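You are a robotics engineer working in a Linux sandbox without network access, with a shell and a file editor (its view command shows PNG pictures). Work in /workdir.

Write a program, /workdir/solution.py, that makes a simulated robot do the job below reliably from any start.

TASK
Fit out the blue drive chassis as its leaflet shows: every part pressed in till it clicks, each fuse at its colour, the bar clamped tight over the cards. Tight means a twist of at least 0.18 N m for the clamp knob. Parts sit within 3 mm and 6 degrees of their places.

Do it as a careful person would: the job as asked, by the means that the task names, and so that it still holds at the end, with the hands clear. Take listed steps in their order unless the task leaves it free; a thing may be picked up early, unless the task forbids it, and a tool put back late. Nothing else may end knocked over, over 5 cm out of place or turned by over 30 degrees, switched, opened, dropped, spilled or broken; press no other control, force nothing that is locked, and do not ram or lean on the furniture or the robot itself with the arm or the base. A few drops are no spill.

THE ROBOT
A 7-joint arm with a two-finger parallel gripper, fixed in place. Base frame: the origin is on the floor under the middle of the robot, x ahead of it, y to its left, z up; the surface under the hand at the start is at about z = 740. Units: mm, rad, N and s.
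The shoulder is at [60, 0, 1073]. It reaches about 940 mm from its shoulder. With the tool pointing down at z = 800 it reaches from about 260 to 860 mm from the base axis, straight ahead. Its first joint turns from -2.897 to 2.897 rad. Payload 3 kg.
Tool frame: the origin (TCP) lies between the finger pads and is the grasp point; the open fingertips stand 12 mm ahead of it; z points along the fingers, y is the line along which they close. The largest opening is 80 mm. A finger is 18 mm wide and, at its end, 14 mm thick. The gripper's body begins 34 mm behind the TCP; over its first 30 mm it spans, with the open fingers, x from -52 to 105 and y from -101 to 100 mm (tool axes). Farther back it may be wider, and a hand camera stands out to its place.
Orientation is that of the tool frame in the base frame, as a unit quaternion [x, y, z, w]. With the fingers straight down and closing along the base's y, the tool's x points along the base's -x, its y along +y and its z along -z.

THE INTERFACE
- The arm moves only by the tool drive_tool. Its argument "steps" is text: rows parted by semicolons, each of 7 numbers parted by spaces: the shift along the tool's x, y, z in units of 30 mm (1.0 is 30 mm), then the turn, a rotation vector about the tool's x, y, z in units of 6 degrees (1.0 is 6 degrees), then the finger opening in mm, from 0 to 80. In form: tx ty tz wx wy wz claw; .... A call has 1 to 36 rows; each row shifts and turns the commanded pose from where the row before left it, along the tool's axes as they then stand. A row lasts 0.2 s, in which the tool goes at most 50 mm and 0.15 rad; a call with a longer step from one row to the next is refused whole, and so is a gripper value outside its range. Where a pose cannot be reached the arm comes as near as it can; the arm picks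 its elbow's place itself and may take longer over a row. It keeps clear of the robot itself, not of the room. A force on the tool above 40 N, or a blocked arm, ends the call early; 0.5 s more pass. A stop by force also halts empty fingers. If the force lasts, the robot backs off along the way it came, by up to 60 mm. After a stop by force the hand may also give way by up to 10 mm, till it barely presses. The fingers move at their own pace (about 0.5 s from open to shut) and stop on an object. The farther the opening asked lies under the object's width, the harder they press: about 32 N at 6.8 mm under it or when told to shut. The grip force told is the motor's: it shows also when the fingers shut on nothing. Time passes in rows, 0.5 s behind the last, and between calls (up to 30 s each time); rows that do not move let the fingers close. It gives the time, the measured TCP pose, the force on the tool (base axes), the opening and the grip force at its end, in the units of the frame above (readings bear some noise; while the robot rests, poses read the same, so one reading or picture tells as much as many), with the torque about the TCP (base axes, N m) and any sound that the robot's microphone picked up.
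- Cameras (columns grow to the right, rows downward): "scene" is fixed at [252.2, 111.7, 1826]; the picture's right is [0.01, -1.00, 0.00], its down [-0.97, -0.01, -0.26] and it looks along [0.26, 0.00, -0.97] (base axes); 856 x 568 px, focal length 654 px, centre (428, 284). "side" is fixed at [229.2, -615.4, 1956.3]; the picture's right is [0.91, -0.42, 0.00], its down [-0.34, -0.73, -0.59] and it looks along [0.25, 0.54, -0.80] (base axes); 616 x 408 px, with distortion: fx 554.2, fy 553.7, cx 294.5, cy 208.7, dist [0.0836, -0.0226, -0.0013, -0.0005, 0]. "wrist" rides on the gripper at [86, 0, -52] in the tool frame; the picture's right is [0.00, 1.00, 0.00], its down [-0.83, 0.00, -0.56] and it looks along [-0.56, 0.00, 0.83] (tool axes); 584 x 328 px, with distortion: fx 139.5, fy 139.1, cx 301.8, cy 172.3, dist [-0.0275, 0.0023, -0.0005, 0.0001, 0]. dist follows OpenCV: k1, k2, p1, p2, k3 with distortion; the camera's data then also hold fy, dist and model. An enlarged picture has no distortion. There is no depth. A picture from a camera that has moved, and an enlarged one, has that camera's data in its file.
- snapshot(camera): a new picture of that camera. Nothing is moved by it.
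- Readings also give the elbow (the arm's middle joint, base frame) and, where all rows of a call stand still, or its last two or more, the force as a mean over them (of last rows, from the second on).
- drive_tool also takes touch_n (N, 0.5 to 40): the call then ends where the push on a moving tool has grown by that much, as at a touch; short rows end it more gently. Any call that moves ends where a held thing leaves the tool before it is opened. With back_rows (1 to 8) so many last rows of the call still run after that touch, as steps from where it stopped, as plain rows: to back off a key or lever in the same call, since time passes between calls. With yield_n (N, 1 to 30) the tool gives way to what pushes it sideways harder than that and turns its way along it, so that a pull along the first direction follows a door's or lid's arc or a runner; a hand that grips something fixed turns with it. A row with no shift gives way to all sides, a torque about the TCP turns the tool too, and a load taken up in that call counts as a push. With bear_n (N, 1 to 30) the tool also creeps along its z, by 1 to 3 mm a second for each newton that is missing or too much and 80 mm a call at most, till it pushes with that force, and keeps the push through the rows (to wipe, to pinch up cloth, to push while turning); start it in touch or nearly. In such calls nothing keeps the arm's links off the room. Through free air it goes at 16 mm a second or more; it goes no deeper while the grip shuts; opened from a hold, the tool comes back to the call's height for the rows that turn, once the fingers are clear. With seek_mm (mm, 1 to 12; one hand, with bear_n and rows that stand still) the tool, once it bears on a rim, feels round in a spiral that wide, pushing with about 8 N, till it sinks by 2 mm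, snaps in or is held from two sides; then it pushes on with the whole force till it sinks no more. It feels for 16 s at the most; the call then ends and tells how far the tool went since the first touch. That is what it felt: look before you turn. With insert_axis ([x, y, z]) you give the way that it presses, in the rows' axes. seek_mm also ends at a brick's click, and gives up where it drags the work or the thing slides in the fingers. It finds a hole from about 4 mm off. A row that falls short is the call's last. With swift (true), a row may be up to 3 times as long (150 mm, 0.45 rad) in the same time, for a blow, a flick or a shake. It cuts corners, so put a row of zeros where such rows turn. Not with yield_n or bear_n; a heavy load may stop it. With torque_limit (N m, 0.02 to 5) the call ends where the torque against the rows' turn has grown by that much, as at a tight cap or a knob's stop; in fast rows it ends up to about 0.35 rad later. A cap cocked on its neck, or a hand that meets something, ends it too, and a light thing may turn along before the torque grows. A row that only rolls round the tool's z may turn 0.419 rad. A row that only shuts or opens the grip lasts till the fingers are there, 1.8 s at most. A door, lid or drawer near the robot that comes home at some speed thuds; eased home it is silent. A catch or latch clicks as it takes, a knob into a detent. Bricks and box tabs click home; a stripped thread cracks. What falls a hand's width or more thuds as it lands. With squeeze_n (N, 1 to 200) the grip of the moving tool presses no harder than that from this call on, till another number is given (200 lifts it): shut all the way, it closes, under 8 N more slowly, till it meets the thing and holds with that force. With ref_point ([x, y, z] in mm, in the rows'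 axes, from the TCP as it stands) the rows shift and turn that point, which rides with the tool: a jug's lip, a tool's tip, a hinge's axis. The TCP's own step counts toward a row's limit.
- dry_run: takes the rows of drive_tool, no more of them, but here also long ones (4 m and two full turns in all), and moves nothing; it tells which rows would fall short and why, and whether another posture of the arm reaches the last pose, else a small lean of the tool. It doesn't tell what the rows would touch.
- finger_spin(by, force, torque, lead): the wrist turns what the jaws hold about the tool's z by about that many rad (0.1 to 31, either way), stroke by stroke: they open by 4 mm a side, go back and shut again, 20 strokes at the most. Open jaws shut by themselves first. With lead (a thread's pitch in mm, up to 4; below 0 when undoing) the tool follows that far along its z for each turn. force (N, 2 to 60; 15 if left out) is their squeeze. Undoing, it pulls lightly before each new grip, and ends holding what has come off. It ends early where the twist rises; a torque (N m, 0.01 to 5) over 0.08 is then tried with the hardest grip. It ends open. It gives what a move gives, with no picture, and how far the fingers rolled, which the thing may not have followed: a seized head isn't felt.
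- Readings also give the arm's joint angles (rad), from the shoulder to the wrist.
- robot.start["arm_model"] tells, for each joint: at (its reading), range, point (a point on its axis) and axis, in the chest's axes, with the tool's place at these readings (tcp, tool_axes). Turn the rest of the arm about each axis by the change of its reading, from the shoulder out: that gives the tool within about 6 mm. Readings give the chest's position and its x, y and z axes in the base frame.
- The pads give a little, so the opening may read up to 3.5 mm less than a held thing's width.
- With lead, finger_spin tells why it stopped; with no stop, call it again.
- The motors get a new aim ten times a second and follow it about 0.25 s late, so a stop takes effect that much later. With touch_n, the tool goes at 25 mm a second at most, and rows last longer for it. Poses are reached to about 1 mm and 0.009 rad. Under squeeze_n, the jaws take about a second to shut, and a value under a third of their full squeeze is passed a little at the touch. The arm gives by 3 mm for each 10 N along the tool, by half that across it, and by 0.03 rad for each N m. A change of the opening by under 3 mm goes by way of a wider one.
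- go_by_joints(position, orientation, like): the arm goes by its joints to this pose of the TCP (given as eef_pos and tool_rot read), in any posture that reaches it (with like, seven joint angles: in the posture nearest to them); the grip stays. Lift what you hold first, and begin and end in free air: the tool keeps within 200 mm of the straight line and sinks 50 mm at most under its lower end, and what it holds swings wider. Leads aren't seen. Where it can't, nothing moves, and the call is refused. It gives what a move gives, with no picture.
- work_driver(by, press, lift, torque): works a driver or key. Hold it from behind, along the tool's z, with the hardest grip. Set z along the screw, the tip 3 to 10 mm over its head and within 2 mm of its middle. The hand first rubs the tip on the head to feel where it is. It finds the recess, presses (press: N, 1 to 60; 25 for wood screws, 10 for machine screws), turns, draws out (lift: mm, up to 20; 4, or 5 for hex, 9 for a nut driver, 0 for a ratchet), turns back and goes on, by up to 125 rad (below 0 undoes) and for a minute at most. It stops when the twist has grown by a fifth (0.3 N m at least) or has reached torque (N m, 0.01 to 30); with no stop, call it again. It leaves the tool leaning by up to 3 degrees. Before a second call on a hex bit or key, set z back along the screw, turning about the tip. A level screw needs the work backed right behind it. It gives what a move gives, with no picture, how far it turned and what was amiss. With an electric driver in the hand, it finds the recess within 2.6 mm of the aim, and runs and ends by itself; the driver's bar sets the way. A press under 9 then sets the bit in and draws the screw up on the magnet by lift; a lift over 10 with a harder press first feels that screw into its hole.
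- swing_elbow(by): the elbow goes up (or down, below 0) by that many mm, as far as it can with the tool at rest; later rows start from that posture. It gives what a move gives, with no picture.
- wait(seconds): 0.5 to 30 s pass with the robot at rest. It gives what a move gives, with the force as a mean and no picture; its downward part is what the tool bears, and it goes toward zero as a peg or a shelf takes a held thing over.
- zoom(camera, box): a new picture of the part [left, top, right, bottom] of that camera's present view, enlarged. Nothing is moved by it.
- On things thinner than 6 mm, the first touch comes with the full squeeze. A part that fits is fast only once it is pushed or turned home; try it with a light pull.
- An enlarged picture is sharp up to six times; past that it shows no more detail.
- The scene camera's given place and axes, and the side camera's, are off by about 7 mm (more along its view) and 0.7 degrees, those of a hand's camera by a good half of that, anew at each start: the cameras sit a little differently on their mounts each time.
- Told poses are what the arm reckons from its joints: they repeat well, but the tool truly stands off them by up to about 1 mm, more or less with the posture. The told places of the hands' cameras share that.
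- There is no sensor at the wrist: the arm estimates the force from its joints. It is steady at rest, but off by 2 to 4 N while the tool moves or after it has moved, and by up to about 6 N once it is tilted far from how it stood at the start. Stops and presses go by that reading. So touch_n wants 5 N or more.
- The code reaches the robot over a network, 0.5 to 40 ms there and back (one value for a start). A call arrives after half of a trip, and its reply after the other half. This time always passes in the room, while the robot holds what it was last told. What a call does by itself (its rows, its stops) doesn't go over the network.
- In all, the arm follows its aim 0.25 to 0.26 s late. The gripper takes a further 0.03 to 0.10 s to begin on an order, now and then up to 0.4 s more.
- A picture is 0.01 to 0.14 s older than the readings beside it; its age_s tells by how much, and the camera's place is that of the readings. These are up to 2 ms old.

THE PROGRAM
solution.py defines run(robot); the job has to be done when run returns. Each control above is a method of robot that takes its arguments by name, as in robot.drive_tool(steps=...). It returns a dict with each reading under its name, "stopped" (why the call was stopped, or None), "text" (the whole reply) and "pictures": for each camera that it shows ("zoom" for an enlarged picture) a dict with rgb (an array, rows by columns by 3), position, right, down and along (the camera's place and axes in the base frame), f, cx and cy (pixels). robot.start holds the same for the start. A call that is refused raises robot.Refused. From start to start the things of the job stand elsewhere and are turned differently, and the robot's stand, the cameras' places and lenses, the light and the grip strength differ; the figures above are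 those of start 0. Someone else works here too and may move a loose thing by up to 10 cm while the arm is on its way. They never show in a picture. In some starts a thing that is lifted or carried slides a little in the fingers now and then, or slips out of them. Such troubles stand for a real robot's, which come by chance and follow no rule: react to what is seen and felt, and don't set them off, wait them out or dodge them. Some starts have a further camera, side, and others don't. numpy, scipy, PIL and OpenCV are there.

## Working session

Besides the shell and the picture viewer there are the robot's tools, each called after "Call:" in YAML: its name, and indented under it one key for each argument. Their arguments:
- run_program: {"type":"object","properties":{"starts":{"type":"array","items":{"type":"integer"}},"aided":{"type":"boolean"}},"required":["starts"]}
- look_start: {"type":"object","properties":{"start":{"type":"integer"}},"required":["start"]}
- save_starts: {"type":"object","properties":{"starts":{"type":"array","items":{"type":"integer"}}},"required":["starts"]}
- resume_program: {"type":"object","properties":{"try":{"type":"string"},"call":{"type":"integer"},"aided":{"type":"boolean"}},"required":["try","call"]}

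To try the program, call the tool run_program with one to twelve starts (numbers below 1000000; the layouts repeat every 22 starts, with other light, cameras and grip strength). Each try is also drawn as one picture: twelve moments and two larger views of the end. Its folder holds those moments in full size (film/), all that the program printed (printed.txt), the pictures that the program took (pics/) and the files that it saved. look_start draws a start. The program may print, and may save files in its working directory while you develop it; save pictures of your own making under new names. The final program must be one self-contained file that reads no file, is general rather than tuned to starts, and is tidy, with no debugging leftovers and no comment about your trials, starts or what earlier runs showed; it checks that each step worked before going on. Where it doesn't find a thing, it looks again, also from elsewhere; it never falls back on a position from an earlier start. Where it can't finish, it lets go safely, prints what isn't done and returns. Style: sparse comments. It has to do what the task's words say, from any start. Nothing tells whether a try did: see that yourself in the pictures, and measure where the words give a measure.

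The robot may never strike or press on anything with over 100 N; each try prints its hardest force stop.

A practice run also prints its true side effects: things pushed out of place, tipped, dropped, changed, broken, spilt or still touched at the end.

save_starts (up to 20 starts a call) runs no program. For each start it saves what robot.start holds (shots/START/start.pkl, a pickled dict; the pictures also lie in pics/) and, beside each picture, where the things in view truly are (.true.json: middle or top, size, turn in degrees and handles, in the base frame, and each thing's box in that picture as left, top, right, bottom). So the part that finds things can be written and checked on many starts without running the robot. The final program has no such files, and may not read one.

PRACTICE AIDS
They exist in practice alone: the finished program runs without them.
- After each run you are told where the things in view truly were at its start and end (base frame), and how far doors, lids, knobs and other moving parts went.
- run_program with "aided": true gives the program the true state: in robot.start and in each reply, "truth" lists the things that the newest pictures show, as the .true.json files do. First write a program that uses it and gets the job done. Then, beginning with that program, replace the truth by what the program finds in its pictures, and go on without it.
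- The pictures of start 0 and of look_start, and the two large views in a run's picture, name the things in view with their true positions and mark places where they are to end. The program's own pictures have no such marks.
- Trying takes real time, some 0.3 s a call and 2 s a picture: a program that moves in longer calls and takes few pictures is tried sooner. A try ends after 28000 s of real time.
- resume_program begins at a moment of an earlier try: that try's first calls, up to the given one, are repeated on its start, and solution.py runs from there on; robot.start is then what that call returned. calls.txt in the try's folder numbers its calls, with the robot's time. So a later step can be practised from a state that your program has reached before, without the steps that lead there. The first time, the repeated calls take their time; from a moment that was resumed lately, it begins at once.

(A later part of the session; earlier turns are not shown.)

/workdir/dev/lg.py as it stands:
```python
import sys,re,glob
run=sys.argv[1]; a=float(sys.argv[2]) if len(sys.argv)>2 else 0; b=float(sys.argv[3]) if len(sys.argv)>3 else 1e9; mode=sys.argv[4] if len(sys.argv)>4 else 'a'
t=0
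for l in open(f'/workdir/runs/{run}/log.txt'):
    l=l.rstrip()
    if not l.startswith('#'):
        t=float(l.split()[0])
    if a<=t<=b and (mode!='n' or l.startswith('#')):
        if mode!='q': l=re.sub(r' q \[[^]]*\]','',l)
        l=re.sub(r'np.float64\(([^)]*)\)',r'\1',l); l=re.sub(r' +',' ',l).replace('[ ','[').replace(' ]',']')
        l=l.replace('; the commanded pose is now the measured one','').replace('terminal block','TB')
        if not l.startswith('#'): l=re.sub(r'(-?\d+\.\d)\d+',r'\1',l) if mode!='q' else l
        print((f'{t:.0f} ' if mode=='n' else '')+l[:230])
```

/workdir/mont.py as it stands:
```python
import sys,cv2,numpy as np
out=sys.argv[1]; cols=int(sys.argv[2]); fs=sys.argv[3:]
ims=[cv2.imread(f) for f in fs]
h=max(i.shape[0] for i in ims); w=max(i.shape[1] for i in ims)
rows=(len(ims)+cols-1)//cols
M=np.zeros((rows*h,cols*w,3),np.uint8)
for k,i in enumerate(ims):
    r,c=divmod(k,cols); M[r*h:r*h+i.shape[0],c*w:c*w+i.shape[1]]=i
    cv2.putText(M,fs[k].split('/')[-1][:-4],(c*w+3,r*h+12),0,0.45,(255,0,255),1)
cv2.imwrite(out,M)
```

```bash
cd /workdir; cat src/90_job.py; cat src/20_models.py
```

```text
# ---------------------------------------------------------------- the job

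class Job:
    PATIENCE = 18

    def __init__(self, robot):
        self.cell = Cell(robot)
        self.arm, self.scene = self.cell.arm, self.cell.scene
        self.finder, self.planner, self.hand = Finder(self.cell), Planner(self.cell), Hand(self.cell)
        self.done, self.shunned, self.caught, self.wary = {}, [], [], True
        self.tray_home = None

    def to_do(self, kinds):
        return [i for i, (kind, _) in enumerate(SEATS) if kind in kinds and i not in self.done]

    def choose(self, kind, seat):
        """The plan for the next part to take, and that part; it may be one that is in the way."""
        loose = [part for part in self.scene.loose() if not any(
            wanted is part.kind and other is not seat and sits_in(wanted, part.T, other) for wanted, other in SEATS)]
        blocking = [part for part in loose
                    if min(solid.outside(apply(part.T, part.kind.skin)).min() for solid in kind.shape.placed(seat)) < 2]
        parts = blocking or sorted((part for part in loose if part.kind is kind), key=lambda part: lean(part.T))
        best = None
        for turns, part in product(((0,), TURNS), parts):
            if best is None or best[0].cost > (3 if turns == (0,) else 46):
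                plan = self.planner.plan(part, seat if part.kind is kind else None, turns, self.shunned)
                best = (plan, part) if plan and (best is None or plan.cost < best[0].cost) else best
        for part, other in product(parts, loose):
            if best is None and other not in parts and norm(other.middle - part.middle) < 110:
                plan = self.planner.plan(other, None, (0,), self.shunned)
                best = plan and (plan, other)
        return best

    def fetch(self, part, plan):
        """Takes a part. The first time that it looks other than expected, it is set down to be examined anew."""
        note("plan", part.kind.name, part.middle, "cost", plan.cost, "home", plan.home, "tilt", steepness(plan.pick), "opening", plan.opening, plan.grasp[:3, 3])  #dbg
        self.shunned.append(plan.pick)
        handy = self.planner.hazard(self.scene.ground(part), plan.pick[None], np.array([plan.span + 3]))[0][0] < 1
        self.hand.take(part, plan)
        clarity = self.hand.lift(part)
        if clarity is None:
            self.loosen(part)
            raise Trouble(f"the {part.kind.name} did not come free")
        if clarity < .47 and self.wary:
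            self.wary, part.merit = False, 0
            if handy:
                self.hand.set_down(part, self.hand.way_back(part))
            raise Trouble(f"the {part.kind.name} did not sit in the fingers as expected")
        self.shunned.pop()

    def draw_out(self, kind, seat):
        """Drags a part that cannot be gripped to a better place; tells whether there was a way to."""
        for part in self.scene.loose(kind) if kind in SMALL_PARTS else []:
            move = self.planner.drag(part, seat)
            note("drag", part.kind.name, part.middle, move and (steepness(move[0]), move[1]))  #dbg
            if move:
                self.hand.drag(part, *move)
                return True
        return False

    def loosen(self, part):
        """Works a fuse whose blades are caught in the tray into a slot, or over. Gives it up if it does not yield."""
        kind, bumps, spots = part.kind, self.arm.bumps, []
        self.caught += [kind] * 3
        while kind in FUSES and self.scene.in_tray(part, 1) and self.caught.count(kind) < self.PATIENCE:
            self.finder.find_tray_again()
            self.finder.find_again(part)
            part, tray = next(iter(self.scene.loose(kind)), None), self.scene.place_of("tray")
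            if part is None or lean(part.T) > 80 or abs(part.solids[0].corners[:, 2].min() - TRAY_TOP) > 4:
                return
            note("REL", untwist(inv(tray) @ part.T) * (1, 1, 1, 57, 57, 57), lean(part.T))  #dbg
            spots.append(apply(inv(tray), part.T[:3, 3]))
            past = apply(inv(tray), part.middle)[0] - SLOT_X
            if len(spots) > 1 and lean(part.T) < 4 and abs(past) < 2.5:
                return
            idle = sum(norm(spot - spots[-1]) < 1.8 for spot in spots[:-1])
            if idle > 1 or norm((tray - self.tray_home)[:2, 3]) > 42:
                self.caught += [kind] * self.PATIENCE
                return
            if lean(part.T) < 20 and past > 2.5 and not idle:
                self.hand.slide_along(part)
            else:
                self.hand.tip_over(part)
            self.caught.append(kind)
            self.scene.doubt(part)
            self.arm.bumps, part.merit = bumps, 0

    def deliver(self, part, seat):
        """Carries the held part to its seat, or to a rest, and lets go; tells whether it went into the seat."""
        pushes = 0
        for attempt in range(6):
            plan = self.planner.place(part, seat, Grasps(part.grasp[None], np.array([self.arm.width + .6]), np.zeros(1)))
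            place = plan.place if plan else self.hand.way_back(part)
            note("deliver", plan and plan.cost, plan and plan.home, place[:3, 3], lean(place), steepness(place @ part.grasp))  #dbg
            self.cell.travel(self.hand.hover(part, place))
            picture, _, change = self.hand.inspect(part)
            if change > 3 and attempt < 4:
                continue
            place = self.corrected(place, picture, part)
            if not (plan and plan.home):
                self.hand.set_down(part, place)
                return False
            if self.hand.push_in(part, place):
                self.hand.let_go()
                return True
            self.arm.nudge((part.kind.sink + 5) * Z, 8)
            pushes += 1
            if pushes == 2:
                break
        part.merit = 0
        raise Trouble(f"the {part.kind.name} did not go in")

    def corrected(self, place, picture, held):
        """A place on a fixture, as the picture has that fixture; this also takes out the arm's error in this posture."""
        foot = place[:3, 3] * (1, 1, 0) + 6 * Z
        for name, (shape, T) in self.scene.fixtures.items():
            if shape in (CHASSIS, TRAY, RACK) and any(solid.outside(foot) < 0 for solid in shape.placed(T)):
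                mark, found = self.scene.sight_fixture(name, picture, held)
                note(name, untwist(inv(T) @ found) * (1, 1, 1, 57, 57, 57), mark)  #dbg
                if mark > .3:
                    if shape is not CHASSIS and norm((found - T)[:2, 3]) > 2:
                        self.scene.fixtures[name] = (shape, T @ twist(untwist(inv(T) @ found) * (1, 1, 0, 0, 0, 1)))
                    return found @ inv(T) @ place
                self.scene.tray_doubted |= shape is TRAY
        return place

    def fasten(self, part, seat):
        """Makes a part fast that sits in its seat; tells whether that worked."""
        if part.kind is BAR:
            return (part.T - seat)[2, 3] < 2.5
        if part.kind is KNOB:
            tight = self.hand.tighten(seat, *self.planner.stroke(part, seat))
            return tight and self.hand.sees_at(part, seat, 1.5)
        return self.hand.press(seat) and (self.arm.snapped or self.hand.sees_at(part, seat, 2))

    def recover(self):
        """After a trouble, sets a held part down, or notes a lost one as such."""
        for _ in range(2):
            with suppress(Trouble):
                if self.cell.holds():
                    self.deliver(self.cell.load, None)
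        with suppress(Trouble):
            if self.cell.holds():
                self.hand.feel_down(-self.arm.aim[2, 3] * Z, 8)
                self.hand.let_go()
        if self.cell.load is not None:
            T = self.arm.tool @ inv(self.cell.load.grasp)
            fall = apply(T, self.cell.load.kind.shape.corners)[:, 2].min() - self.scene.ground().under(T[:3, 3])
            self.hand.release(shift(z=-max(fall, 0)) @ T)

    def fill(self, kind, seat):
        """Gets a part of the kind into the seat and makes it fast; returns it, or None."""
        self.wary, stuck = True, False
        for _ in range(14):
            if self.arm.bumps > 3:
                raise Trouble("the arm keeps meeting something that it has not seen")
            if self.caught.count(kind) >= self.PATIENCE:
                break
            if self.arm.reading["time_s"] > 2700: raise RuntimeError("too long")  #dbg
            try:
                self.finder.refresh(kind, seat)
                part = next((part for part in self.scene.loose(kind) if sits_in(kind, part.T, seat)), None)
                if part is None or stuck and kind is not KNOB:
                    plan, part = self.choose(kind, seat) or (None, None)
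                    if part is None:
                        if self.draw_out(kind, seat):
                            continue
                        return None
                    self.fetch(part, plan)
                    stuck = False
                    if not self.deliver(part, seat if part.kind is kind else None):
                        continue
                    if kind in CLICKING and self.arm.snapped:
                        return part
                    if kind not in CLICKING and not self.hand.sees_at(part, seat, 2.5 if kind is BAR else 10):
                        continue
                    part.T = seat
                stuck = True
                self.scene.doubt(part)
                if self.fasten(part, seat):
                    return part
            except (Trouble, ValueError) as trouble:
                if not isinstance(trouble, Trouble): traceback.print_exc()  #dbg
                print(f"At {self.arm.reading['time_s']:.0f} s {trouble}.")
                note("TROUBLE", trouble)  #dbg
                self.recover()
        return None

    def complete(self, i):
        part = self.fill(*SEATS[i])
        if part:
            part.T, part.fitted, part.doubted = SEATS[i][1], True, False
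            self.done[i] = part
            note("DONE", part.kind.name, time.process_time())  #dbg

    def mend(self):
        """After a part was heard to pop out, presses all of them home again."""
        self.arm.popped = False
        for i, part in list(self.done.items()):
            with suppress(Trouble):
                if part.kind in CLICKING and (part.kind not in CARDS or self.to_do([BAR])) and not self.hand.press(part.T):
                    self.done.pop(i).fitted = False
                    self.scene.doubt(part)
                    self.complete(i)

    def work(self):
        self.cell.find_chassis()
        self.finder.take_stock()
        self.tray_home = self.scene.place_of("tray")
        for stage, needs in ((CLICKING, []), ([BAR], CARDS), ([KNOB], [BAR])):
            for i in 2 * self.to_do(stage):
                if i not in self.done and not self.to_do(needs):
                    self.complete(i)
                for _ in range(3):
                    if self.arm.popped:
                        self.mend()

    def withdraw(self):
        self.recover()
        with suppress(Trouble):
            self.cell.travel(shift(-170, 0, 260) @ DOWN)


def run(robot):
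    job = Job(robot)
    try:
        job.work()
    except Exception as trouble:
        traceback.print_exc()  #dbg
        print(f"Stopped: {trouble}.")
    job.withdraw()
    left = ", ".join(SEATS[i][0].name for i in job.to_do(CLICKING + [BAR, KNOB]))
    print(f"Not fitted: {left}." if left else "The chassis is fitted out.")
    pickle.dump(dict(frame=job.arm.frame, lens=job.arm.lens, mount=job.arm.mount, shots=SHOTS, inhand=INHAND, clutter=job.scene.clutter[::4, ::4], fix={k: v[1] for k, v in job.scene.fixtures.items()}, parts=[(p.kind.name, p.T, p.merit) for p in job.scene.parts]), open("state.pkl", "wb"))  #dbg
    print("cpu", round(time.process_time()), "MB", resource.getrusage(0).ru_maxrss // 1000)  #dbg
    open("log.txt", "w").write("\n".join(LOG))  #dbg
# ---------------------------------------------------------------- the kit and the hand

ROW_X, CAGE_X, SOCKET_TOP, BOARD_TOP, GUIDE_TOP = -56.5, 41.5, 23., 12.4, 57.3
CARD_YS, FUSE_YS, RELAY_YS = (64, 32, 0, -32, -64), (125, 98, 71), (33, -12)
BLOCK_YS, POST_YS, POST_TOP, STUD_TOP = (-48, -102, -75, -129), (112.2, -112.2), 100.5, 121.4
TRAY_TOP, RACK_TOP, RACK_PITCH, RACK_CARD_TOP = 17.5, 26., 30., 90.
TRAY_LENGTH, SLOT_X, TRAY_POCKETS = 198, -71.3, [(3, y) for y in (-57, -19, 19, 57)]


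def chassis_shape():
    s = Shape(3.)
    s.box(-96.9, 0, 2.75, 299.1, 0, 22, edges="top side")
    s.box(96.9, 0, 2.75, 299.1, 0, 50, edges="top side")
    s.box(0, 0, 196.6, 299.1, 0, BOARD_TOP, edges="")
    s.print_on_top(oblong(0, 0, 191.1, 293.6), BOARD_TOP)
    for side in (-1, 1):
        low, high = sorted((side * 149.55, side * 146.8))
        s.prism([(0, -98.3), (0, 98.3), (50, 98.3), (22, -98.3)], low, high, axis=1, edges="")
        for y in (low, high):
            s.mark([(-98.3, y, 22), (98.3, y, 50)], Z, False)
        s.box(71.3, side * 157.8, 30, 16.4, 0, 3, edges="")
        s.prism(ring(71.3, side * 158.5, 6, 8), 3, 9, edges="")
        s.box(CAGE_X + side * 42.2, 0, 2.8, 149.2, BOARD_TOP, GUIDE_TOP, edges="top side foot")
        s.box(CAGE_X + side * 37, 0, 7.4, 149.2, BOARD_TOP, GUIDE_TOP - .5, edges="")
        for y in (-48, -16, 16, 48):
            s.print_on_top(oblong(CAGE_X + side * 35.9, y, 5.4, 23.1), GUIDE_TOP)
    for y in POST_YS:
        s.prism(ring(CAGE_X, y, 6.3, 6), BOARD_TOP, POST_TOP, edges="top")
        s.prism(ring(CAGE_X, y, 3, 8), POST_TOP, STUD_TOP, edges="")
    for y in CARD_YS:
        s.box(CAGE_X, y, 66, 9.9, BOARD_TOP, SOCKET_TOP, edges="top")
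        s.mark([(-2.1, y + dy, z) for dy, z in oblong(0, 44.5, 19.8, 8.4)], -X)
    for y in FUSE_YS:
        s.box(ROW_X, y, 34.8, 15, BOARD_TOP, SOCKET_TOP, edges="top side foot", bevel=.5)
        s.mark([(x, y + dy, BOARD_TOP) for x, dy in oblong(-17.3, 0, 10, 24.3)], Z, False)
        for dx in (-8, 8):
            s.print_on_top(oblong(ROW_X + dx, y, 10.2, 3.8), SOCKET_TOP - .3)
    for y in RELAY_YS:
        s.box(ROW_X, y, 31.8, 31.8, BOARD_TOP, SOCKET_TOP, edges="top foot", bevel=.5)
        for dy in (-8, 8):
            s.print_on_top(oblong(ROW_X, y + dy, 26.1, 3.8), SOCKET_TOP - .3)
    for y in BLOCK_YS:
        s.box(ROW_X, y, 35.1, 15.1, BOARD_TOP, SOCKET_TOP + .2, edges="top", bevel=.3)
        s.print_on_top(oblong(ROW_X, y, 29.4, 9.5), SOCKET_TOP)
    return s


def tray_shape():
    s = Shape(3.)
    s.box(0, 0, TRAY_LENGTH, 150, 0, TRAY_TOP, edges="top", bevel=.5)
    holes = [oblong(SLOT_X, y, 26.4, 3.15) for y in (-46, 0, 46)]
    holes += [oblong(x, y, 28.4, 8.25) for x, y in TRAY_POCKETS]
    holes += [oblong(78, y, 22.3, 19) for y in (-35, 35)]
    for hole in holes:
        s.print_on_top(hole, TRAY_TOP)
    return s


def rack_shape():
    s = Shape(3.)
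    s.box(0, 0, 92, 156, 0, RACK_TOP, edges="top", bevel=.5)
    for k in range(-2, 3):
        s.print_on_top(oblong(0, k * RACK_PITCH, 78, 3), RACK_TOP)
    return s


def leaflet_shape():
    s = Shape(3.)
    s.prism([(0, 0), (0, 250), (420, 250), (420, 242)], -210.5, 210.5, axis=1, edges="")
    s.mark([(115, -210.5, 200), (0, -210.5, 0), (0, 210.5, 0), (115, 210.5, 200)], unit(np.array([-1, 0, .58])), False)
    return s


def rests_shape():
    s = Shape()
    for x in (-80, 80):
        s.box(x, 0, 11, 37, -20, -8)
    return s


def plates_shape():
    """The two plates of the neighbouring kit, on their frame."""
    s = Shape(3.)
    for x, top in ((53, 17), (-40, 28)):
        s.box(x, 0, 60, 160, 0, top, edges="top")
    for y in (-52, 52):
        s.box(4, y, 172, 11, 0, 10, edges="")
    return s


def wall_shape():
    s = Shape()
    s.box(400, 0, 180, 1500, 0, 900)
    return s


def add_blade(shape, x, y, width, top, tip):
    a, b = x - width / 2, x + width / 2
    outline = [(top, a), (top, b), (tip + 2.2, b), (tip, b - 1.5), (tip, a + 1.5), (tip + 2.2, a)]
    shape.prism(outline, y - .75, y + .75, axis=1, edges="top bottom")


def fuse_shape():
    s = Shape()
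    s.box(0, 0, 28.8, 8.9, -21.5, 0, bevel=.7)
    for x in (-8, 8):
        add_blade(s, x, 0, 8.3, -21.5, -31.5)
    return s


def relay_shape():
    s = Shape()
    s.box(0, 0, 27.8, 27.8, -26, 0, bevel=1.2)
    for x, y in product((-7.2, 7.2), (-8, 8)):
        add_blade(s, x, y, 6.7, -26, -35.5)
    return s


def block_shape():
    s = Shape()
    s.box(0, 0, 30.9, 13, -18.8, 0, bevel=.8)
    s.box(0, 0, 27, 7.1, -28, -18.8, edges="side bottom")
    for x in (-11.4, -3.8, 3.8, 11.4):
        s.print_on_top(ring(x, 0, 2.7, 8), .2)
        for side in (-1, 1):
            s.mark([(u, side * 6.5, z) for u, z in oblong(x, -8.9, 4.5, 6.2)], side * Y)
    return s


def knob_shape():
    s = Shape()
    s.prism(ring(0, 0, 14.5, 10), -12, 0, edges="top bottom")
    s.prism(ring(0, 0, 8, 10), -17, -12, edges="bottom")
    s.print_on_top(ring(0, 0, 3, 12), 0)
    s.mark([(x, y, -17) for x, y in ring(0, 0, 3, 12)], -Z)
    return s


def bar_shape():
    s = Shape(3.)
    s.box(0, 0, 248, 20, -8, 0, edges="top bottom")
    for x in POST_YS:
        s.print_on_top(ring(x, 0, 3.8, 16), 0)
    return s


def card_shape(heat_sink):
    s = Shape()
    s.box(0, 0, 40, 11.8, -18.3, 0, bevel=1.2)
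    s.box(0, 0, 76, 2.1, -76, -16)
    s.box(-11.3, 0, 36.5, 2.1, -84, -76, edges="bottom")
    if heat_sink:
        s.box(0, -6, 28, 10, -50, -24, edges="top")
    return s


@lru_cache(None)
def finger_shape(opening):
    s = Shape()
    for side in (-1, 1):
        profile = [(0, 12), (14, 12), (14, -4), (26, -24), (26, -34), (0, -34)]
        for part in (profile[:3] + [(0, -4)], [(0, -4)] + profile[2:]):
            s.prism([(side * (opening / 2 + y), z) for y, z in part], -9, 9, axis=0, edges="")
    return s


def palm_shape():
    s = Shape()
    s.prism([(-34, -20), (-34, 20), (-60, 30), (-100, 30), (-100, -30), (-60, -30)], -101, 101, axis=1)
    s.box(-42, 0, 24, 60, -100, -45)
    s.prism([(-45, 97), (-66, 111), (-82, 90), (-60, 74)], -24, 24, axis=1)
    s.box(58, 0, 60, 48, -90, -64)
    s.prism(ring(0, 0, 48, 12), -290, -100)
    return s


CHASSIS, TRAY, RACK, PLATES = chassis_shape(), tray_shape(), rack_shape(), plates_shape()
LEAFLET, RESTS, WALL, PALM = leaflet_shape(), rests_shape(), wall_shape(), palm_shape()
```

```bash
cd /workdir; python3 dev/lg.py 051_start114 330 480 n | cut -c1-260; cat dev/rs.py; cat zm.sh
```

```text
334 # pushed to 3.73 False
341 # sought to -0.26 True
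344 # DONE axis card 47.5
344 # plan axis card [38.04 288.7 80.61] cost 4.74 home True tilt 7.44 opening 52.0 [-0. -2.6 -2.35]
350 # sight 69 axis card [0.62 0.69 0.12 0.1 0.03 -0.22] 270 0.81
355 # TROUBLE the axis card slipped out of the fingers
367 # confirm axis card [39.37 289.01 100.92] -0.59
367 # examine [39.37 289.01 100.92] [('axis card', -0.03, 0.13)] [70, 71, 72]
378 # spots blue [[60, 157, 13], [57, 175, 18], [102, 139, 40], [60, 199, 12], [-90, 151, 24], [42, 157, 25]]
385 # examine [60.37 157.01 13.] [('axis card', -0.12, 0.07)] [77, 79, 78]
385 # examine [57.37 175.01 17.55] [('axis card', -0.24, 0.0)] [77, 79, 78]
398 # examine [102.37 139.01 40.05] [('axis card', -0.28, 0.03)] [80, 82, 81]
398 # examine [60.37 199.01 11.65] [('axis card', -0.07, 0.04)] [79, 78, 81]
406 # examine [-89.63 151.01 24.38] [('axis card', -0.47, 0.01)] [83, 84, 85]
406 # examine [42.37 157.01 24.81] [('axis card', 0.0, 0.03)] [77, 79, 78]
406 # plan axis card [52.5 314.99 80.58] cost 4.45 home True tilt 15.28 opening 23.8 [-2.07 0. -1.42]
412 # sight 86 axis card [0.16 -0.85 -0.1 0.53 -0.33 0.14] 155 0.88
420 # in hand 87 axis card [-0.19 -0.14 -0.55 0.41 -0.58 -0.44] merit 0.7 moved 1.4
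420 # deliver 2.14 True [41.5 -32. 99.] 0.0 14.61
424 # in hand 88 axis card [1.11 0.35 4.24 -0.4 0.66 -0.02] merit 0.6 moved 5.0
424 # deliver 2.34 True [41.5 -32. 99.] 0.0 15.27
426 # in hand 89 axis card [-0.09 0.11 -0.09 -0.12 0.11 -0.22] merit 0.71 moved 0.36
426 # chassis [0.07 -0.4 -0.1 0.02 0.01 0.02] 0.73
430 # pushed to 1.1 True
433 # DONE axis card 58.77
461 # spots blue [[33, -439, 29], [66, -439, 28], [60, -160, 16], [48, -448, 29], [78, -160, 15], [66, -457, 28]]
472 # examine [33. -439. 28.64] [('axis card', 0.1, 0.01)] [101, 103, 102]
472 # examine [66. -439. 28.22] [('axis card', -0.35, 0.03)] [101, 103, 102]
from off import *
K={k.name:k for k in CLICKING+[BAR,KNOB]}
S={'chassis':CHASSIS,'wall':WALL,'leaflet':LEAFLET,'other leaflet':LEAFLET,'tray':TRAY,'rack':RACK,'rests':RESTS,'plates':PLATES}
def job_of(run):
    d='/workdir/runs/'+run; n=int(run.split('start')[1])
    st,P=load_run(d)
    class R: start=pickle.load(open(f'/workdir/shots/{n if n<40 else n%22}/start.pkl','rb'))
    job=Job(R); job.arm.set_frame(st['frame'],st['lens']); sc=job.scene
    sc.clutter=cv2.resize(st['clutter'],Ground.SIZE[::-1],interpolation=cv2.INTER_NEAREST)
    sc.fixtures={k:(S[k],T) for k,T in st['fix'].items()}
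    sc.parts=[Part(K[n],T,m) for n,T,m in st['parts']]
    return job,st,P
def show(g):
    im=np.clip(g.height*2.5,0,255).astype(np.uint8)[::-1,::-1]
    cv2.imwrite('/workdir/pics/a.png',cv2.applyColorMap(im,cv2.COLORMAP_TURBO))
#!/bin/bash
# zm.sh out cols run idx... (0-based order of zooms)
out=$1; cols=$2; P=$(ls -d runs/$3*)/pics; shift 3
A=($(ls $P/*zoom.png)); F=""; for i in "$@"; do F="$F ${A[$i]}"; done
rm -f pics/$out.png; python3 mont.py pics/$out.png $cols $F
```

```bash
cd /workdir; ./zm.sh a 4 051_start114 68 69 70 71 72 73 74 75 76 77 78 79; ls pics/a.png
```

```text
pics/a.png
```

View /workdir/pics/a.png

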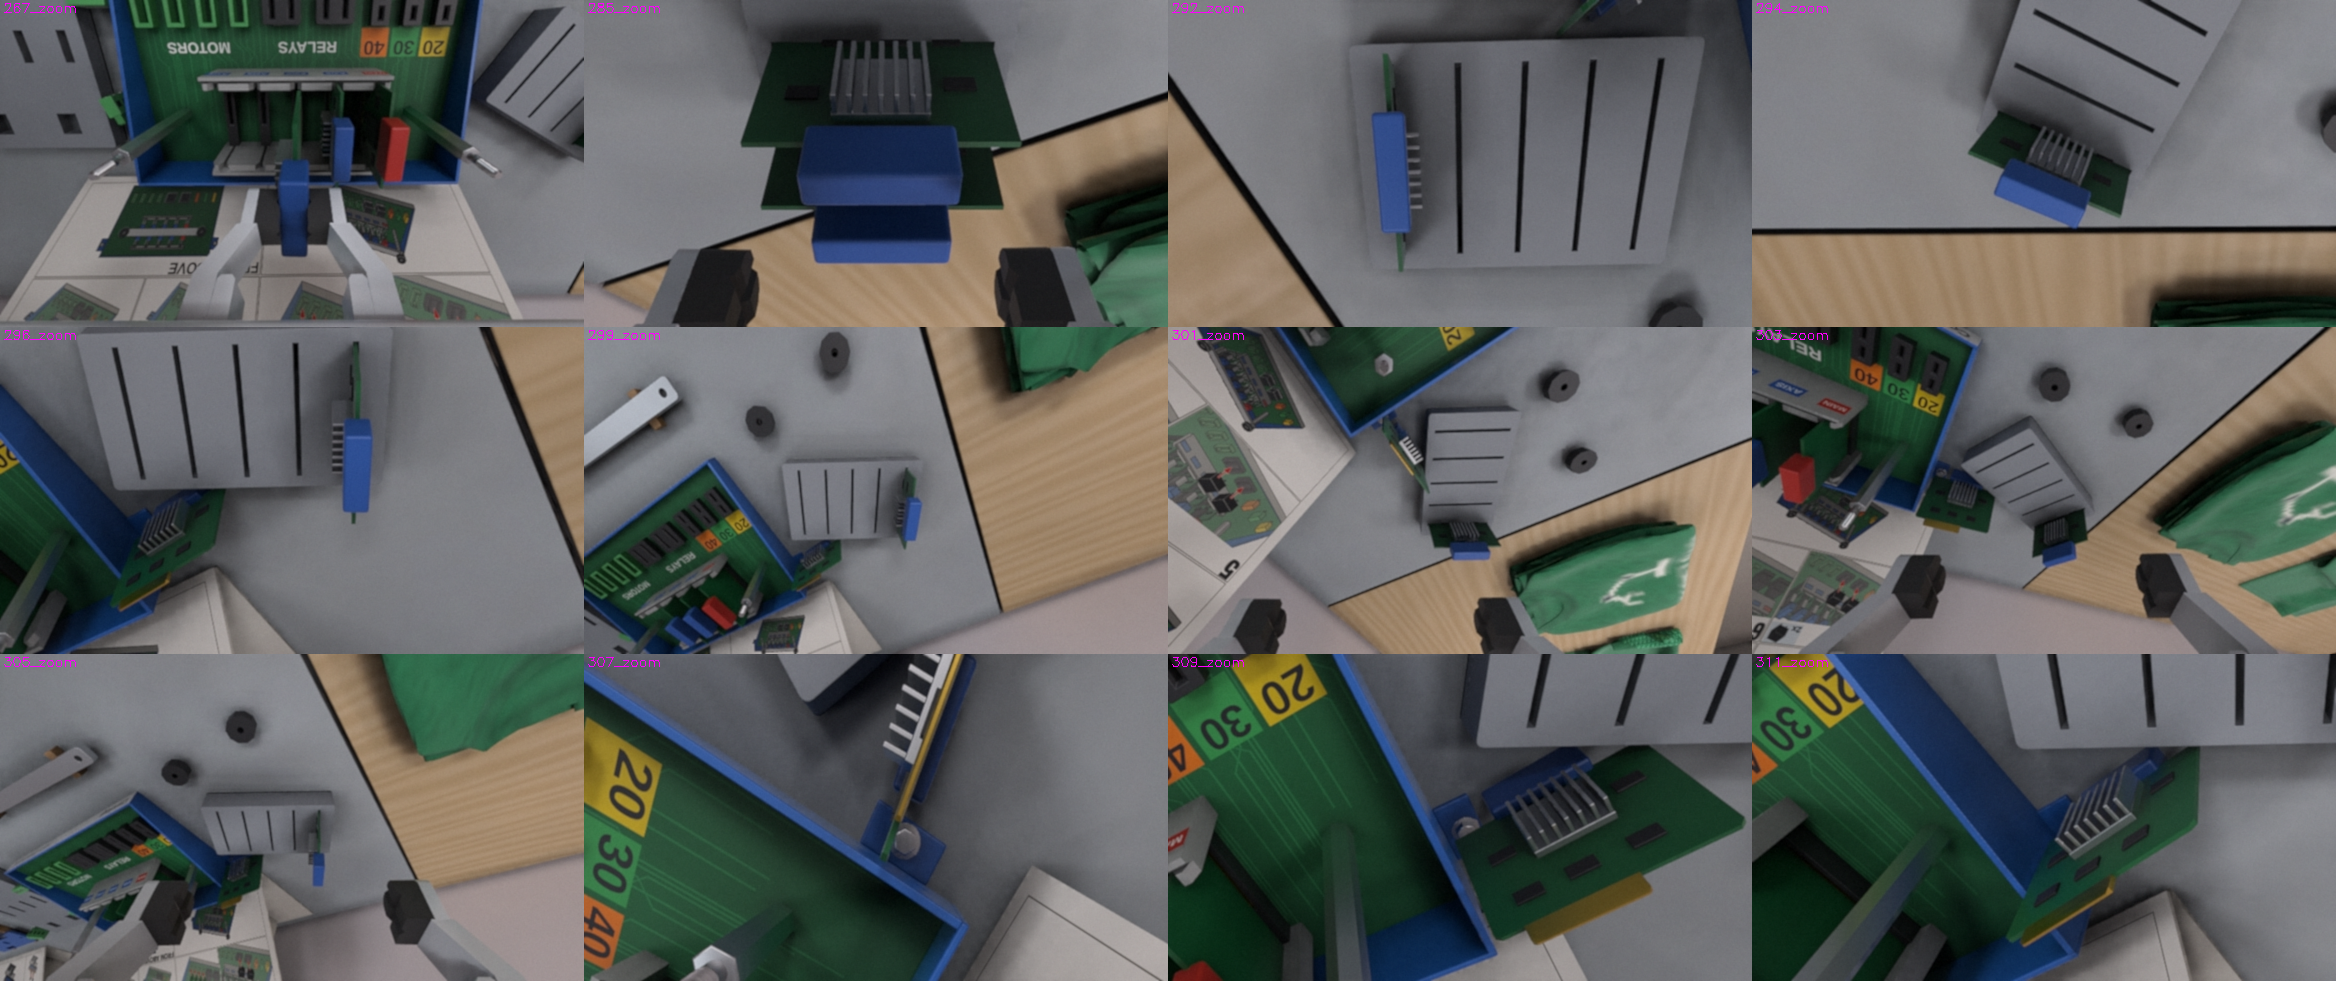

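```bash
cd /workdir; grep -H "slipped" runs/*/printed.txt | grep -v "#" | cut -c1-140; ls runs | wc -l
```

```text
runs/014_start0/printed.txt:642 s: the terminal block slipped out of the fingers
runs/015_start8/printed.txt:3207 s: the orange fuse slipped out of the fingers
runs/015_start8/printed.txt:3873 s: the knob slipped out of the fingers
runs/019_start27/printed.txt:At 361 s the axis card slipped out of the fingers.
runs/019_start34/printed.txt:At 387 s the yellow fuse slipped out of the fingers.
runs/019_start34/printed.txt:At 528 s the green fuse slipped out of the fingers.
runs/019_start42/printed.txt:At 506 s the orange fuse slipped out of the fingers.
runs/019_start42/printed.txt:At 986 s the terminal block slipped out of the fingers.
runs/019_start42/printed.txt:At 1502 s the knob slipped out of the fingers.
runs/019_start42/printed.txt:At 1527 s the knob slipped out of the fingers.
runs/019_start42/printed.txt:At 1550 s the knob slipped out of the fingers.
runs/019_start42/printed.txt:At 1578 s the knob slipped out of the fingers.
runs/019_start42/printed.txt:At 1663 s the knob slipped out of the fingers.
runs/019_start42/printed.txt:At 1723 s the knob slipped out of the fingers.
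runs/019_start42/printed.txt:At 1826 s the knob slipped out of the fingers.
runs/019_start42/printed.txt:At 1848 s the knob slipped out of the fingers.
runs/019_start42/printed.txt:At 2115 s the knob slipped out of the fingers.
runs/022_start35/printed.txt:At 508 s the orange fuse slipped out of the fingers.
runs/022_start36/printed.txt:At 438 s the green fuse slipped out of the fingers.
runs/022_start36/printed.txt:At 552 s the orange fuse slipped out of the fingers.
runs/022_start36/printed.txt:At 700 s the relay slipped out of the fingers.
runs/022_start36/printed.txt:At 1647 s the terminal block slipped out of the fingers.
runs/024_start58/printed.txt:At 548 s the orange fuse slipped out of the fingers.
runs/024_start58/printed.txt:At 964 s the bar slipped out of the fingers.
runs/024_start61/printed.txt:At 586 s the orange fuse slipped out of the fingers.
runs/034_start61/printed.txt:At 584 s the orange fuse slipped out of the fingers.
runs/037_start68/printed.txt:At 502 s the orange fuse slipped out of the fingers.
runs/037_start73/printed.txt:At 374 s the yellow fuse slipped out of the fingers.
runs/037_start85/printed.txt:At 720 s the relay slipped out of the fingers.
runs/047_start87/printed.txt:At 602 s the terminal block slipped out of the fingers.
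runs/047_start87/printed.txt:At 666 s the terminal block slipped out of the fingers.
runs/047_start95/printed.txt:At 2042 s the orange fuse slipped out of the fingers.
runs/051_start112/printed.txt:At 606 s the relay slipped out of the fingers.
runs/051_start112/printed.txt:At 684 s the relay slipped out of the fingers.
runs/051_start114/printed.txt:At 355 s the axis card slipped out of the fingers.
runs/051_start114/printed.txt:At 740 s the terminal block slipped out of the fingers.
91
```

```bash
cd /workdir; cat src/30_vision.py; cat dev/off.py
```

```text
# ---------------------------------------------------------------- pictures

HUES = {"green": (127, 24, .2), "yellow": (47, 9, .45), "orange": (23, 7, .5), "red": (3, 10, .4), "blue": (220, 18, .35)}


class Picture:
    """One picture, with its camera's pose (x right, y down, z along the view)."""

    def __init__(self, data):
        self.rgb = np.ascontiguousarray(data["rgb"])
        self.size = np.array(self.rgb.shape[1::-1])
        self.f = data["f"]
        self.centre = np.array([data["cx"], data["cy"]]) - .5
        self.bend = data["dist"][:2] if data.get("dist") is not None else (0, 0)
        axes = np.column_stack([data["right"], data["down"], data["along"]])
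        self.told = pose(Rotation.from_matrix(axes).as_matrix(), data["position"])
        self.T = self.told
        self.hand, self.masks = [], {}

    @property
    def eye(self):
        return self.T[:3, 3]

    def pixels(self, local):
        flat = local[..., :2] / np.maximum(local[..., 2:], 1e-3)
        if self.bend[0]:
            r2 = np.minimum((flat ** 2).sum(-1, keepdims=True), 9)
            flat = flat * (1 + self.bend[0] * r2 + self.bend[1] * r2 ** 2)
        return flat * self.f + self.centre

    def project(self, points):
        return self.pixels((points - self.eye) @ self.T[:3, :3])

    def rays(self, pixels):
        return np.dstack([(pixels - self.centre) / self.f, np.ones(pixels.shape[:2])]) @ self.T[:3, :3].T

    def inside(self, pixels, border=0):
        return ((pixels >= border) & (pixels <= self.size - 1 - border)).all(-1)

    def scale(self, point):
        """Pixels per mm at the point."""
        return self.f / max((point - self.eye) @ self.T[:3, 2], 1.)

    def shows(self, point, radius):
        return self.inside(self.project(point), radius * self.scale(point))

    def read(self, image, points):
        return sample(image, self.project(points))

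    @cached_property
    def smooth(self):
        return cv2.GaussianBlur(np.sqrt(self.rgb.astype(np.float32) + 8), (0, 0), .9)

    @cached_property
    def tones(self):
        """Hue, saturation and brightness, with the table as the measure of grey."""
        rgb = cv2.GaussianBlur(self.rgb.astype(np.float32) + 1, (0, 0), .7)
        some, cast = rgb[::4, ::4].reshape(-1, 3), np.ones(3)
        for limit in (.3, .15, .08):
            paleness = np.ptp(some / cast, axis=1) / some.max(1) + (some.mean(1) < 50)
            grey = some[paleness <= max(limit, np.percentile(paleness, 3))]
            cast = np.median(grey / grey.mean(1, keepdims=True), 0)
        white = (cast * np.percentile(grey.mean(1), 60)).astype(np.float32)
        return cv2.split(cv2.cvtColor(rgb / white, cv2.COLOR_RGB2HSV))

    def mask(self, *colours):
        """How surely (0 to 1) each pixel has one of the colours."""
        hue, saturation, value = self.tones
        for colour in set(colours) - set(self.masks):
            if colour == "dark":
                sure = np.minimum((.66 - value) / .2, (.3 - saturation) / .1)
            else:
                middle, width, least = HUES[colour]
                off = abs((hue - middle + 180) % 360 - 180)
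                sure = np.minimum(np.minimum(2.5 - 2 * off / width, 2 * saturation / least - 1.3), value / .1 - 1.2)
            self.masks[colour] = np.clip(sure, 0, 1)
        return np.max([self.masks[colour] for colour in colours], 0)

    def edge_profiles(self, pixels, normals, reach):
        """Edge strength across each expected edge, in half pixels from -reach to reach."""
        steps = np.arange(-reach - 1, reach + 1.01, .5)
        line = pixels[:, None] + normals[:, None] * steps[:, None]
        along = normals[:, None, ::-1] * (1, -1)
        tone = sum(sample(self.smooth, line + k * along) for k in (-3, -1.5, 0, 1.5, 3)) / 5
        return steps[1:-1], norm(tone[:, 2:] - tone[:, :-2], axis=2)

    def nearest_edges(self, pixels, normals, reach):
        steps, strength = self.edge_profiles(pixels, normals, reach)
        inner = strength[:, 1:-1]
        peaks = (inner >= strength[:, 2:]) & (inner > strength[:, :-2])
        merit = np.sqrt(inner) * peaks * np.exp(-.5 * (steps[1:-1] / (.7 * reach)) ** 2)
        i, j = np.arange(len(pixels)), merit.argmax(1) + 1
        a, b, c = strength[i, j - 1], strength[i, j], strength[i, j + 1]
        found = merit.max(1) > 0
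        offset = steps[j] + found * .25 * (a - c) / np.minimum(a - 2 * b + c, -1e-6)
        return offset, b * found


def sample(image, pixels):
    pixels = np.asarray(pixels, np.float32)
    table = pixels.reshape(-1, pixels.shape[-2], 2)
    values = cv2.remap(image, table, None, cv2.INTER_LINEAR, borderMode=cv2.BORDER_REPLICATE)
    return values.reshape(pixels.shape[:-1] + image.shape[2:])


def grid(x0, x1, y0, y1, step, level=0.):
    xs, ys = np.meshgrid(np.arange(x0, x1, step), np.arange(y0, y1, step), indexing="ij")
    return np.stack([xs, ys, np.full(xs.shape, level)], -1).astype(np.float32)


def visible_edges(shape, T, picture, others=()):
    """The shape's edge points in view, with their pixels and their normals in the picture."""
    camera = inv(T) @ picture.T
    eye = camera[:3, 3]
    points, along = shape.edges_from(eye)
    local = (points - eye) @ camera[:3, :3]
    keep = np.flatnonzero(picture.inside(picture.pixels(local), 4) & (local[:, 2] > 10))
    keep = keep[first_hit(shape.solids, eye, points[keep] - eye, .5) > 1]
    keep = keep[first_hit([*others, *picture.hand], picture.eye, apply(T, points[keep]) - picture.eye) > 1]
    pixels = picture.pixels(local[keep])
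    tangent = unit(picture.pixels(local[keep] + .1 * along[keep] @ camera[:3, :3]) - pixels)
    return points[keep], pixels, tangent[:, ::-1] * (-1, 1)


def edge_equations(shape, T, picture, reach, others=()):
    """How far each edge lies off, and how that changes with the shape's and the camera's pose."""
    points, pixels, normals = visible_edges(shape, T, picture, others)
    if len(points) < 3:
        return np.zeros(0), np.zeros((0, 12))
    camera = inv(T) @ picture.T
    local = (points - camera[:3, 3]) @ camera[:3, :3]
    span = reach * picture.f / np.median(local[:, 2])
    offset, strength = picture.nearest_edges(pixels, normals, max(2, round(span)))
    slope = np.column_stack([normals, -(normals * local[:, :2]).sum(1) / local[:, 2]])
    slope *= picture.f / local[:, 2:]
    own = slope @ camera[:3, :3].T
    rates = np.hstack([own, np.cross(points, own), -slope, -np.cross(local, slope)])
    found, noise = strength > .12, max(.5, span / 4)
    return offset[found] / noise, rates[found] / noise


def robust_step(offsets, rates, drift, spread, tolerance=1.):
    """The change that fits the edges best, given how far from the prior the pose already is."""
    step, prior = np.zeros(len(drift)), 1 / np.asarray(spread) ** 2
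    for scale in np.r_[np.geomspace(tolerance, 1, 4), 1, 1, 1, 1]:
        weight = .1 / (1 + ((offsets - rates @ step) / scale) ** 2) ** 1.5
        normal = rates.T @ (rates * weight[:, None]) + np.diag(prior)
        step = np.linalg.solve(normal, rates.T @ (weight * offsets) - prior * drift)
    return step


def fit(shape, T, pictures, spread, reaches=(2.5, 1.5, 1, .7), others=()):
    """Refines a pose on the edges in the pictures; spread is its doubt in mm and rad, in its own axes.

    Several pictures may each be off by a little. Returns the pose, and the pose as each one shows it.
    """
    first, count = T, len(pictures)
    play, doubt = np.zeros((count, 3)), np.r_[spread, np.full(3 * count, .6 if count > 1 else .01)]
    for reach in reaches:
        offsets, rates = [], []
        for i, picture in enumerate(pictures):
            offset, rate = edge_equations(shape, T @ shift(*play[i]), picture, reach, others)
            offsets.append(offset)
            rates.append(np.hstack([rate[:, :6], np.kron(np.eye(count)[i], rate[:, :3])]))
        drift = np.r_[untwist(inv(first) @ T), play.ravel()]
        step = robust_step(np.concatenate(offsets), np.concatenate(rates), drift, doubt)
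        T, play = T @ twist(step[:6]), play + step[6:].reshape(-1, 3)
    return T, [T @ shift(*own) for own in play]


def support(shape, T, picture, others=(), within=.4):
    """For each edge point in view, how well (0 to 1) the picture bears it out."""
    points, pixels, normals = visible_edges(shape, T, picture, others)
    if len(points) < 3:
        return np.zeros(0)
    slack = max(.8, within * picture.scale(apply(T, points.mean(0))))
    offset, strength = picture.nearest_edges(pixels, normals, round(2.5 * slack))
    return np.exp(-.5 * (offset / slack) ** 2) * np.clip(strength / .2 - .4, 0, 1)


def agreement(shape, poses, pictures, others=()):
    marks = np.concatenate([support(shape, T, picture, others) for T, picture in zip(poses, pictures)])
    return marks.sum() / (len(marks) + 15)


def slide_onto(shape, T, picture, reach, others=()):
    """Shifts a pose on the level, by up to reach, to where its edges fit best."""
    points, pixels, normals = visible_edges(shape, T, picture, others)
    if len(points) < 3:
        return T
    points = apply(T, points)
    scale = picture.scale(points.mean(0))
    steps, strength = picture.edge_profiles(pixels, normals, round(1.5 * reach * scale))
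    strength = ndimage.gaussian_filter1d(np.minimum(strength, .8), max(.7 * scale, 1), axis=1)
    rates = np.array([((picture.project(points + axis) - pixels) * normals).sum(1) for axis in (X, Y)])
    moves = grid(-reach, reach + .1, -reach, reach + .1, max(.5, reach / 15)).reshape(-1, 3)
    index = np.clip(((moves[:, :2] @ rates - steps[0]) * 2).round().astype(int), 0, len(steps) - 1)
    return shift(*moves[strength[np.arange(len(points)), index].sum(1).argmax()]) @ T


def best_match(features, template, points, yaws):
    """Slides a template, turned to each yaw, over features that were read at a grid of points."""
    best, step = (-np.inf, None), points[1, 0, 0] - points[0, 0, 0]
    for yaw in yaws:
        patch = template(yaw, step).astype(np.float32)
        half = len(patch) // 2
        padded = cv2.copyMakeBorder(features, half, half, half, half, cv2.BORDER_CONSTANT)
        _, score, _, (j, i) = cv2.minMaxLoc(cv2.matchTemplate(padded, patch, cv2.TM_CCORR))
        if score > best[0]:
            best = (score, shift(*points[i, j]) @ turn(Z, yaw))
    return best


def chassis_template(yaw, step):
    half = step * int(190 / step)
    x, y, _ = np.moveaxis(grid(-half, half + .1, -half, half + .1, step) @ turn(Z, yaw)[:3, :3], -1, 0)
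    rim = np.maximum(abs(x) - 98, abs(y) - 150)
    labels = (abs(x + 22) < 10) & (abs(y - 98) < 40)
    fittings = (abs(x - CAGE_X) < 45) & (abs(y) < 78) | (abs(x - ROW_X) < 17) | labels
    green = 1. * ((rim < -8) & ~fittings) - ((rim > 4) & (rim < 25))
    blue = 1.5 * (abs(rim) < 8) - .3 * (rim < -15)
    return np.dstack([green, blue, 6. * labels]) * step ** 2


def spot_chassis(picture, points, yaws):
    """The chassis by its colours: a blue rim round a green board with warm labels."""
    colours = picture.read(picture.rgb, points) * picture.inside(picture.project(points))[..., None]
    r, g, b = np.moveaxis(colours.astype(np.float32), -1, 0)
    total = r + g + b + 30
    features = [8 * (g - np.maximum(r, b)) / total, 8 * (b - np.maximum(r, g)) / total, 4 * (r - b) / total - .5]
    return best_match(np.clip(np.dstack(features), 0, 1), chassis_template, points, yaws)


def finger_offset(picture, opening):
    """How far to the tool's side the fingers appear, by their mirror symmetry."""
    face = grid(opening / 2 + 3, opening / 2 + 17, -6, 9, .25, 9)[..., (2, 0, 1)]

    def likeness(aside):
        left, right = (picture.read(picture.smooth, apply(picture.tool @ shift(y=aside), face * (1, way, 1)))
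                       for way in (1, -1))
        return (np.diff(left, axis=0) * np.diff(right, axis=0)).sum()

    return max(np.arange(-2.5, 2.5, .05), key=likeness)


def calibrate(pictures, frame, lens, pivot, pinned=False):
    """Fits the chassis frame and the hand camera's mounting error to pictures of the chassis.

    Each picture's pose has to be right within a few mm; all are then set from the result.
    If pinned, the pivot (a point in the camera's frame) keeps its column in the picture.
    """
    first, hub = frame, shift(*pivot)
    spread = np.r_[30, 30, 10, .001, .001, .1, .01 if pinned else 4, 4, 5, .008, .008, .008]
    for reach in (2, 1.5, 1, .7, .7):
        offsets, rates = [], []
        for picture in pictures:
            offset, rate = edge_equations(CHASSIS, np.eye(4), picture, reach)
            reckoned = inv(frame) @ picture.told @ lens
            offsets.append(offset + rate[:, 6:] @ untwist(inv(reckoned) @ picture.T))
            rates.append(np.hstack([rate[:, :9], rate[:, 9:] - np.cross(pivot, rate[:, 6:9])]))
        drift = np.r_[untwist(inv(first) @ frame), untwist(inv(hub) @ lens @ hub)]
        drift[3:5] = swing(frame[2, :3], Z)[:2]
        drift[6] *= not pinned
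        step = robust_step(np.concatenate(offsets), np.concatenate(rates), drift, spread, 20 if reach == 2 else 1)
        frame, lens = frame @ twist(step[:6]), lens @ hub @ twist(step[6:]) @ inv(hub)
        for picture in pictures:
            picture.T = inv(frame) @ picture.told @ lens
    return frame, lens


import sol, json, glob, pickle, cv2, numpy as np, time
from sol import *
from tile import tile
def run_dir(start, prefix=''):
    return sorted(glob.glob(f'/workdir/runs/{prefix}*_start{start}'))[-1]
def load_run(d):
    st=pickle.load(open(d+'/state.pkl','rb')); P=[]
    for k,(f,(told,T,tool,w)) in enumerate(zip(sorted(glob.glob(d+'/pics/*zoom.png'),key=lambda s:int(s.split('/')[-1].split('_')[0])),st['shots'])):
        j=json.load(open(f[:-3]+'json')); j['rgb']=cv2.imread(f)[...,::-1]; p=Picture(j)
        p.T=inv(st['frame'])@p.told@st['lens']; p.tool=p.T@inv(st['mount']@st['lens']); p.number=k
        p.hand=finger_shape(round(w)).placed(p.tool)+PALM.placed(p.tool)[:1]; P.append(p)
    return st,P
def draw(p,items,k=1.5,others=(),crop=None):
    im=cv2.resize(p.rgb[...,::-1],None,fx=k,fy=k,interpolation=cv2.INTER_CUBIC); im=(255*(im/255.)**.8).astype(np.uint8)
    for shape,T in items:
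        _,u,_=visible_edges(shape,T,p,others)
        for q in u: cv2.circle(im,tuple(np.round((q+.5)*k-.5).astype(int)),1,(255,0,255),-1)
    if crop is not None:
        c=(p.project(crop[0])*k).astype(int); r=crop[1]; im=cv2.copyMakeBorder(im,r,r,r,r,0)
        c=np.clip(c,0,np.array(im.shape[1::-1])-2*r); im=im[c[1]:c[1]+2*r,c[0]:c[0]+2*r].copy()
    return im
def tw(T): return untwist(T)*(1,1,1,57.3,57.3,57.3)

def truth_of(st):
    out=[]
    for t in st['truth']:
        out.append((t['name'],apply(inv(st['frame']),t['centre']),t['yaw']-heading(st['frame'][:3,0]),t['tilt']))
    return out
def crop(p,point,r=110,k=1.):
    im=cv2.resize(p.rgb[...,::-1],None,fx=k,fy=k,interpolation=cv2.INTER_CUBIC); im=(255*(im/255.)**.8).astype(np.uint8)
    c=(p.project(point)*k).astype(int); im=cv2.copyMakeBorder(im,r,r,r,r,0); c=np.clip(c,0,np.array(im.shape[1::-1])-2*r)
    return im[c[1]:c[1]+2*r,c[0]:c[0]+2*r].copy()
```

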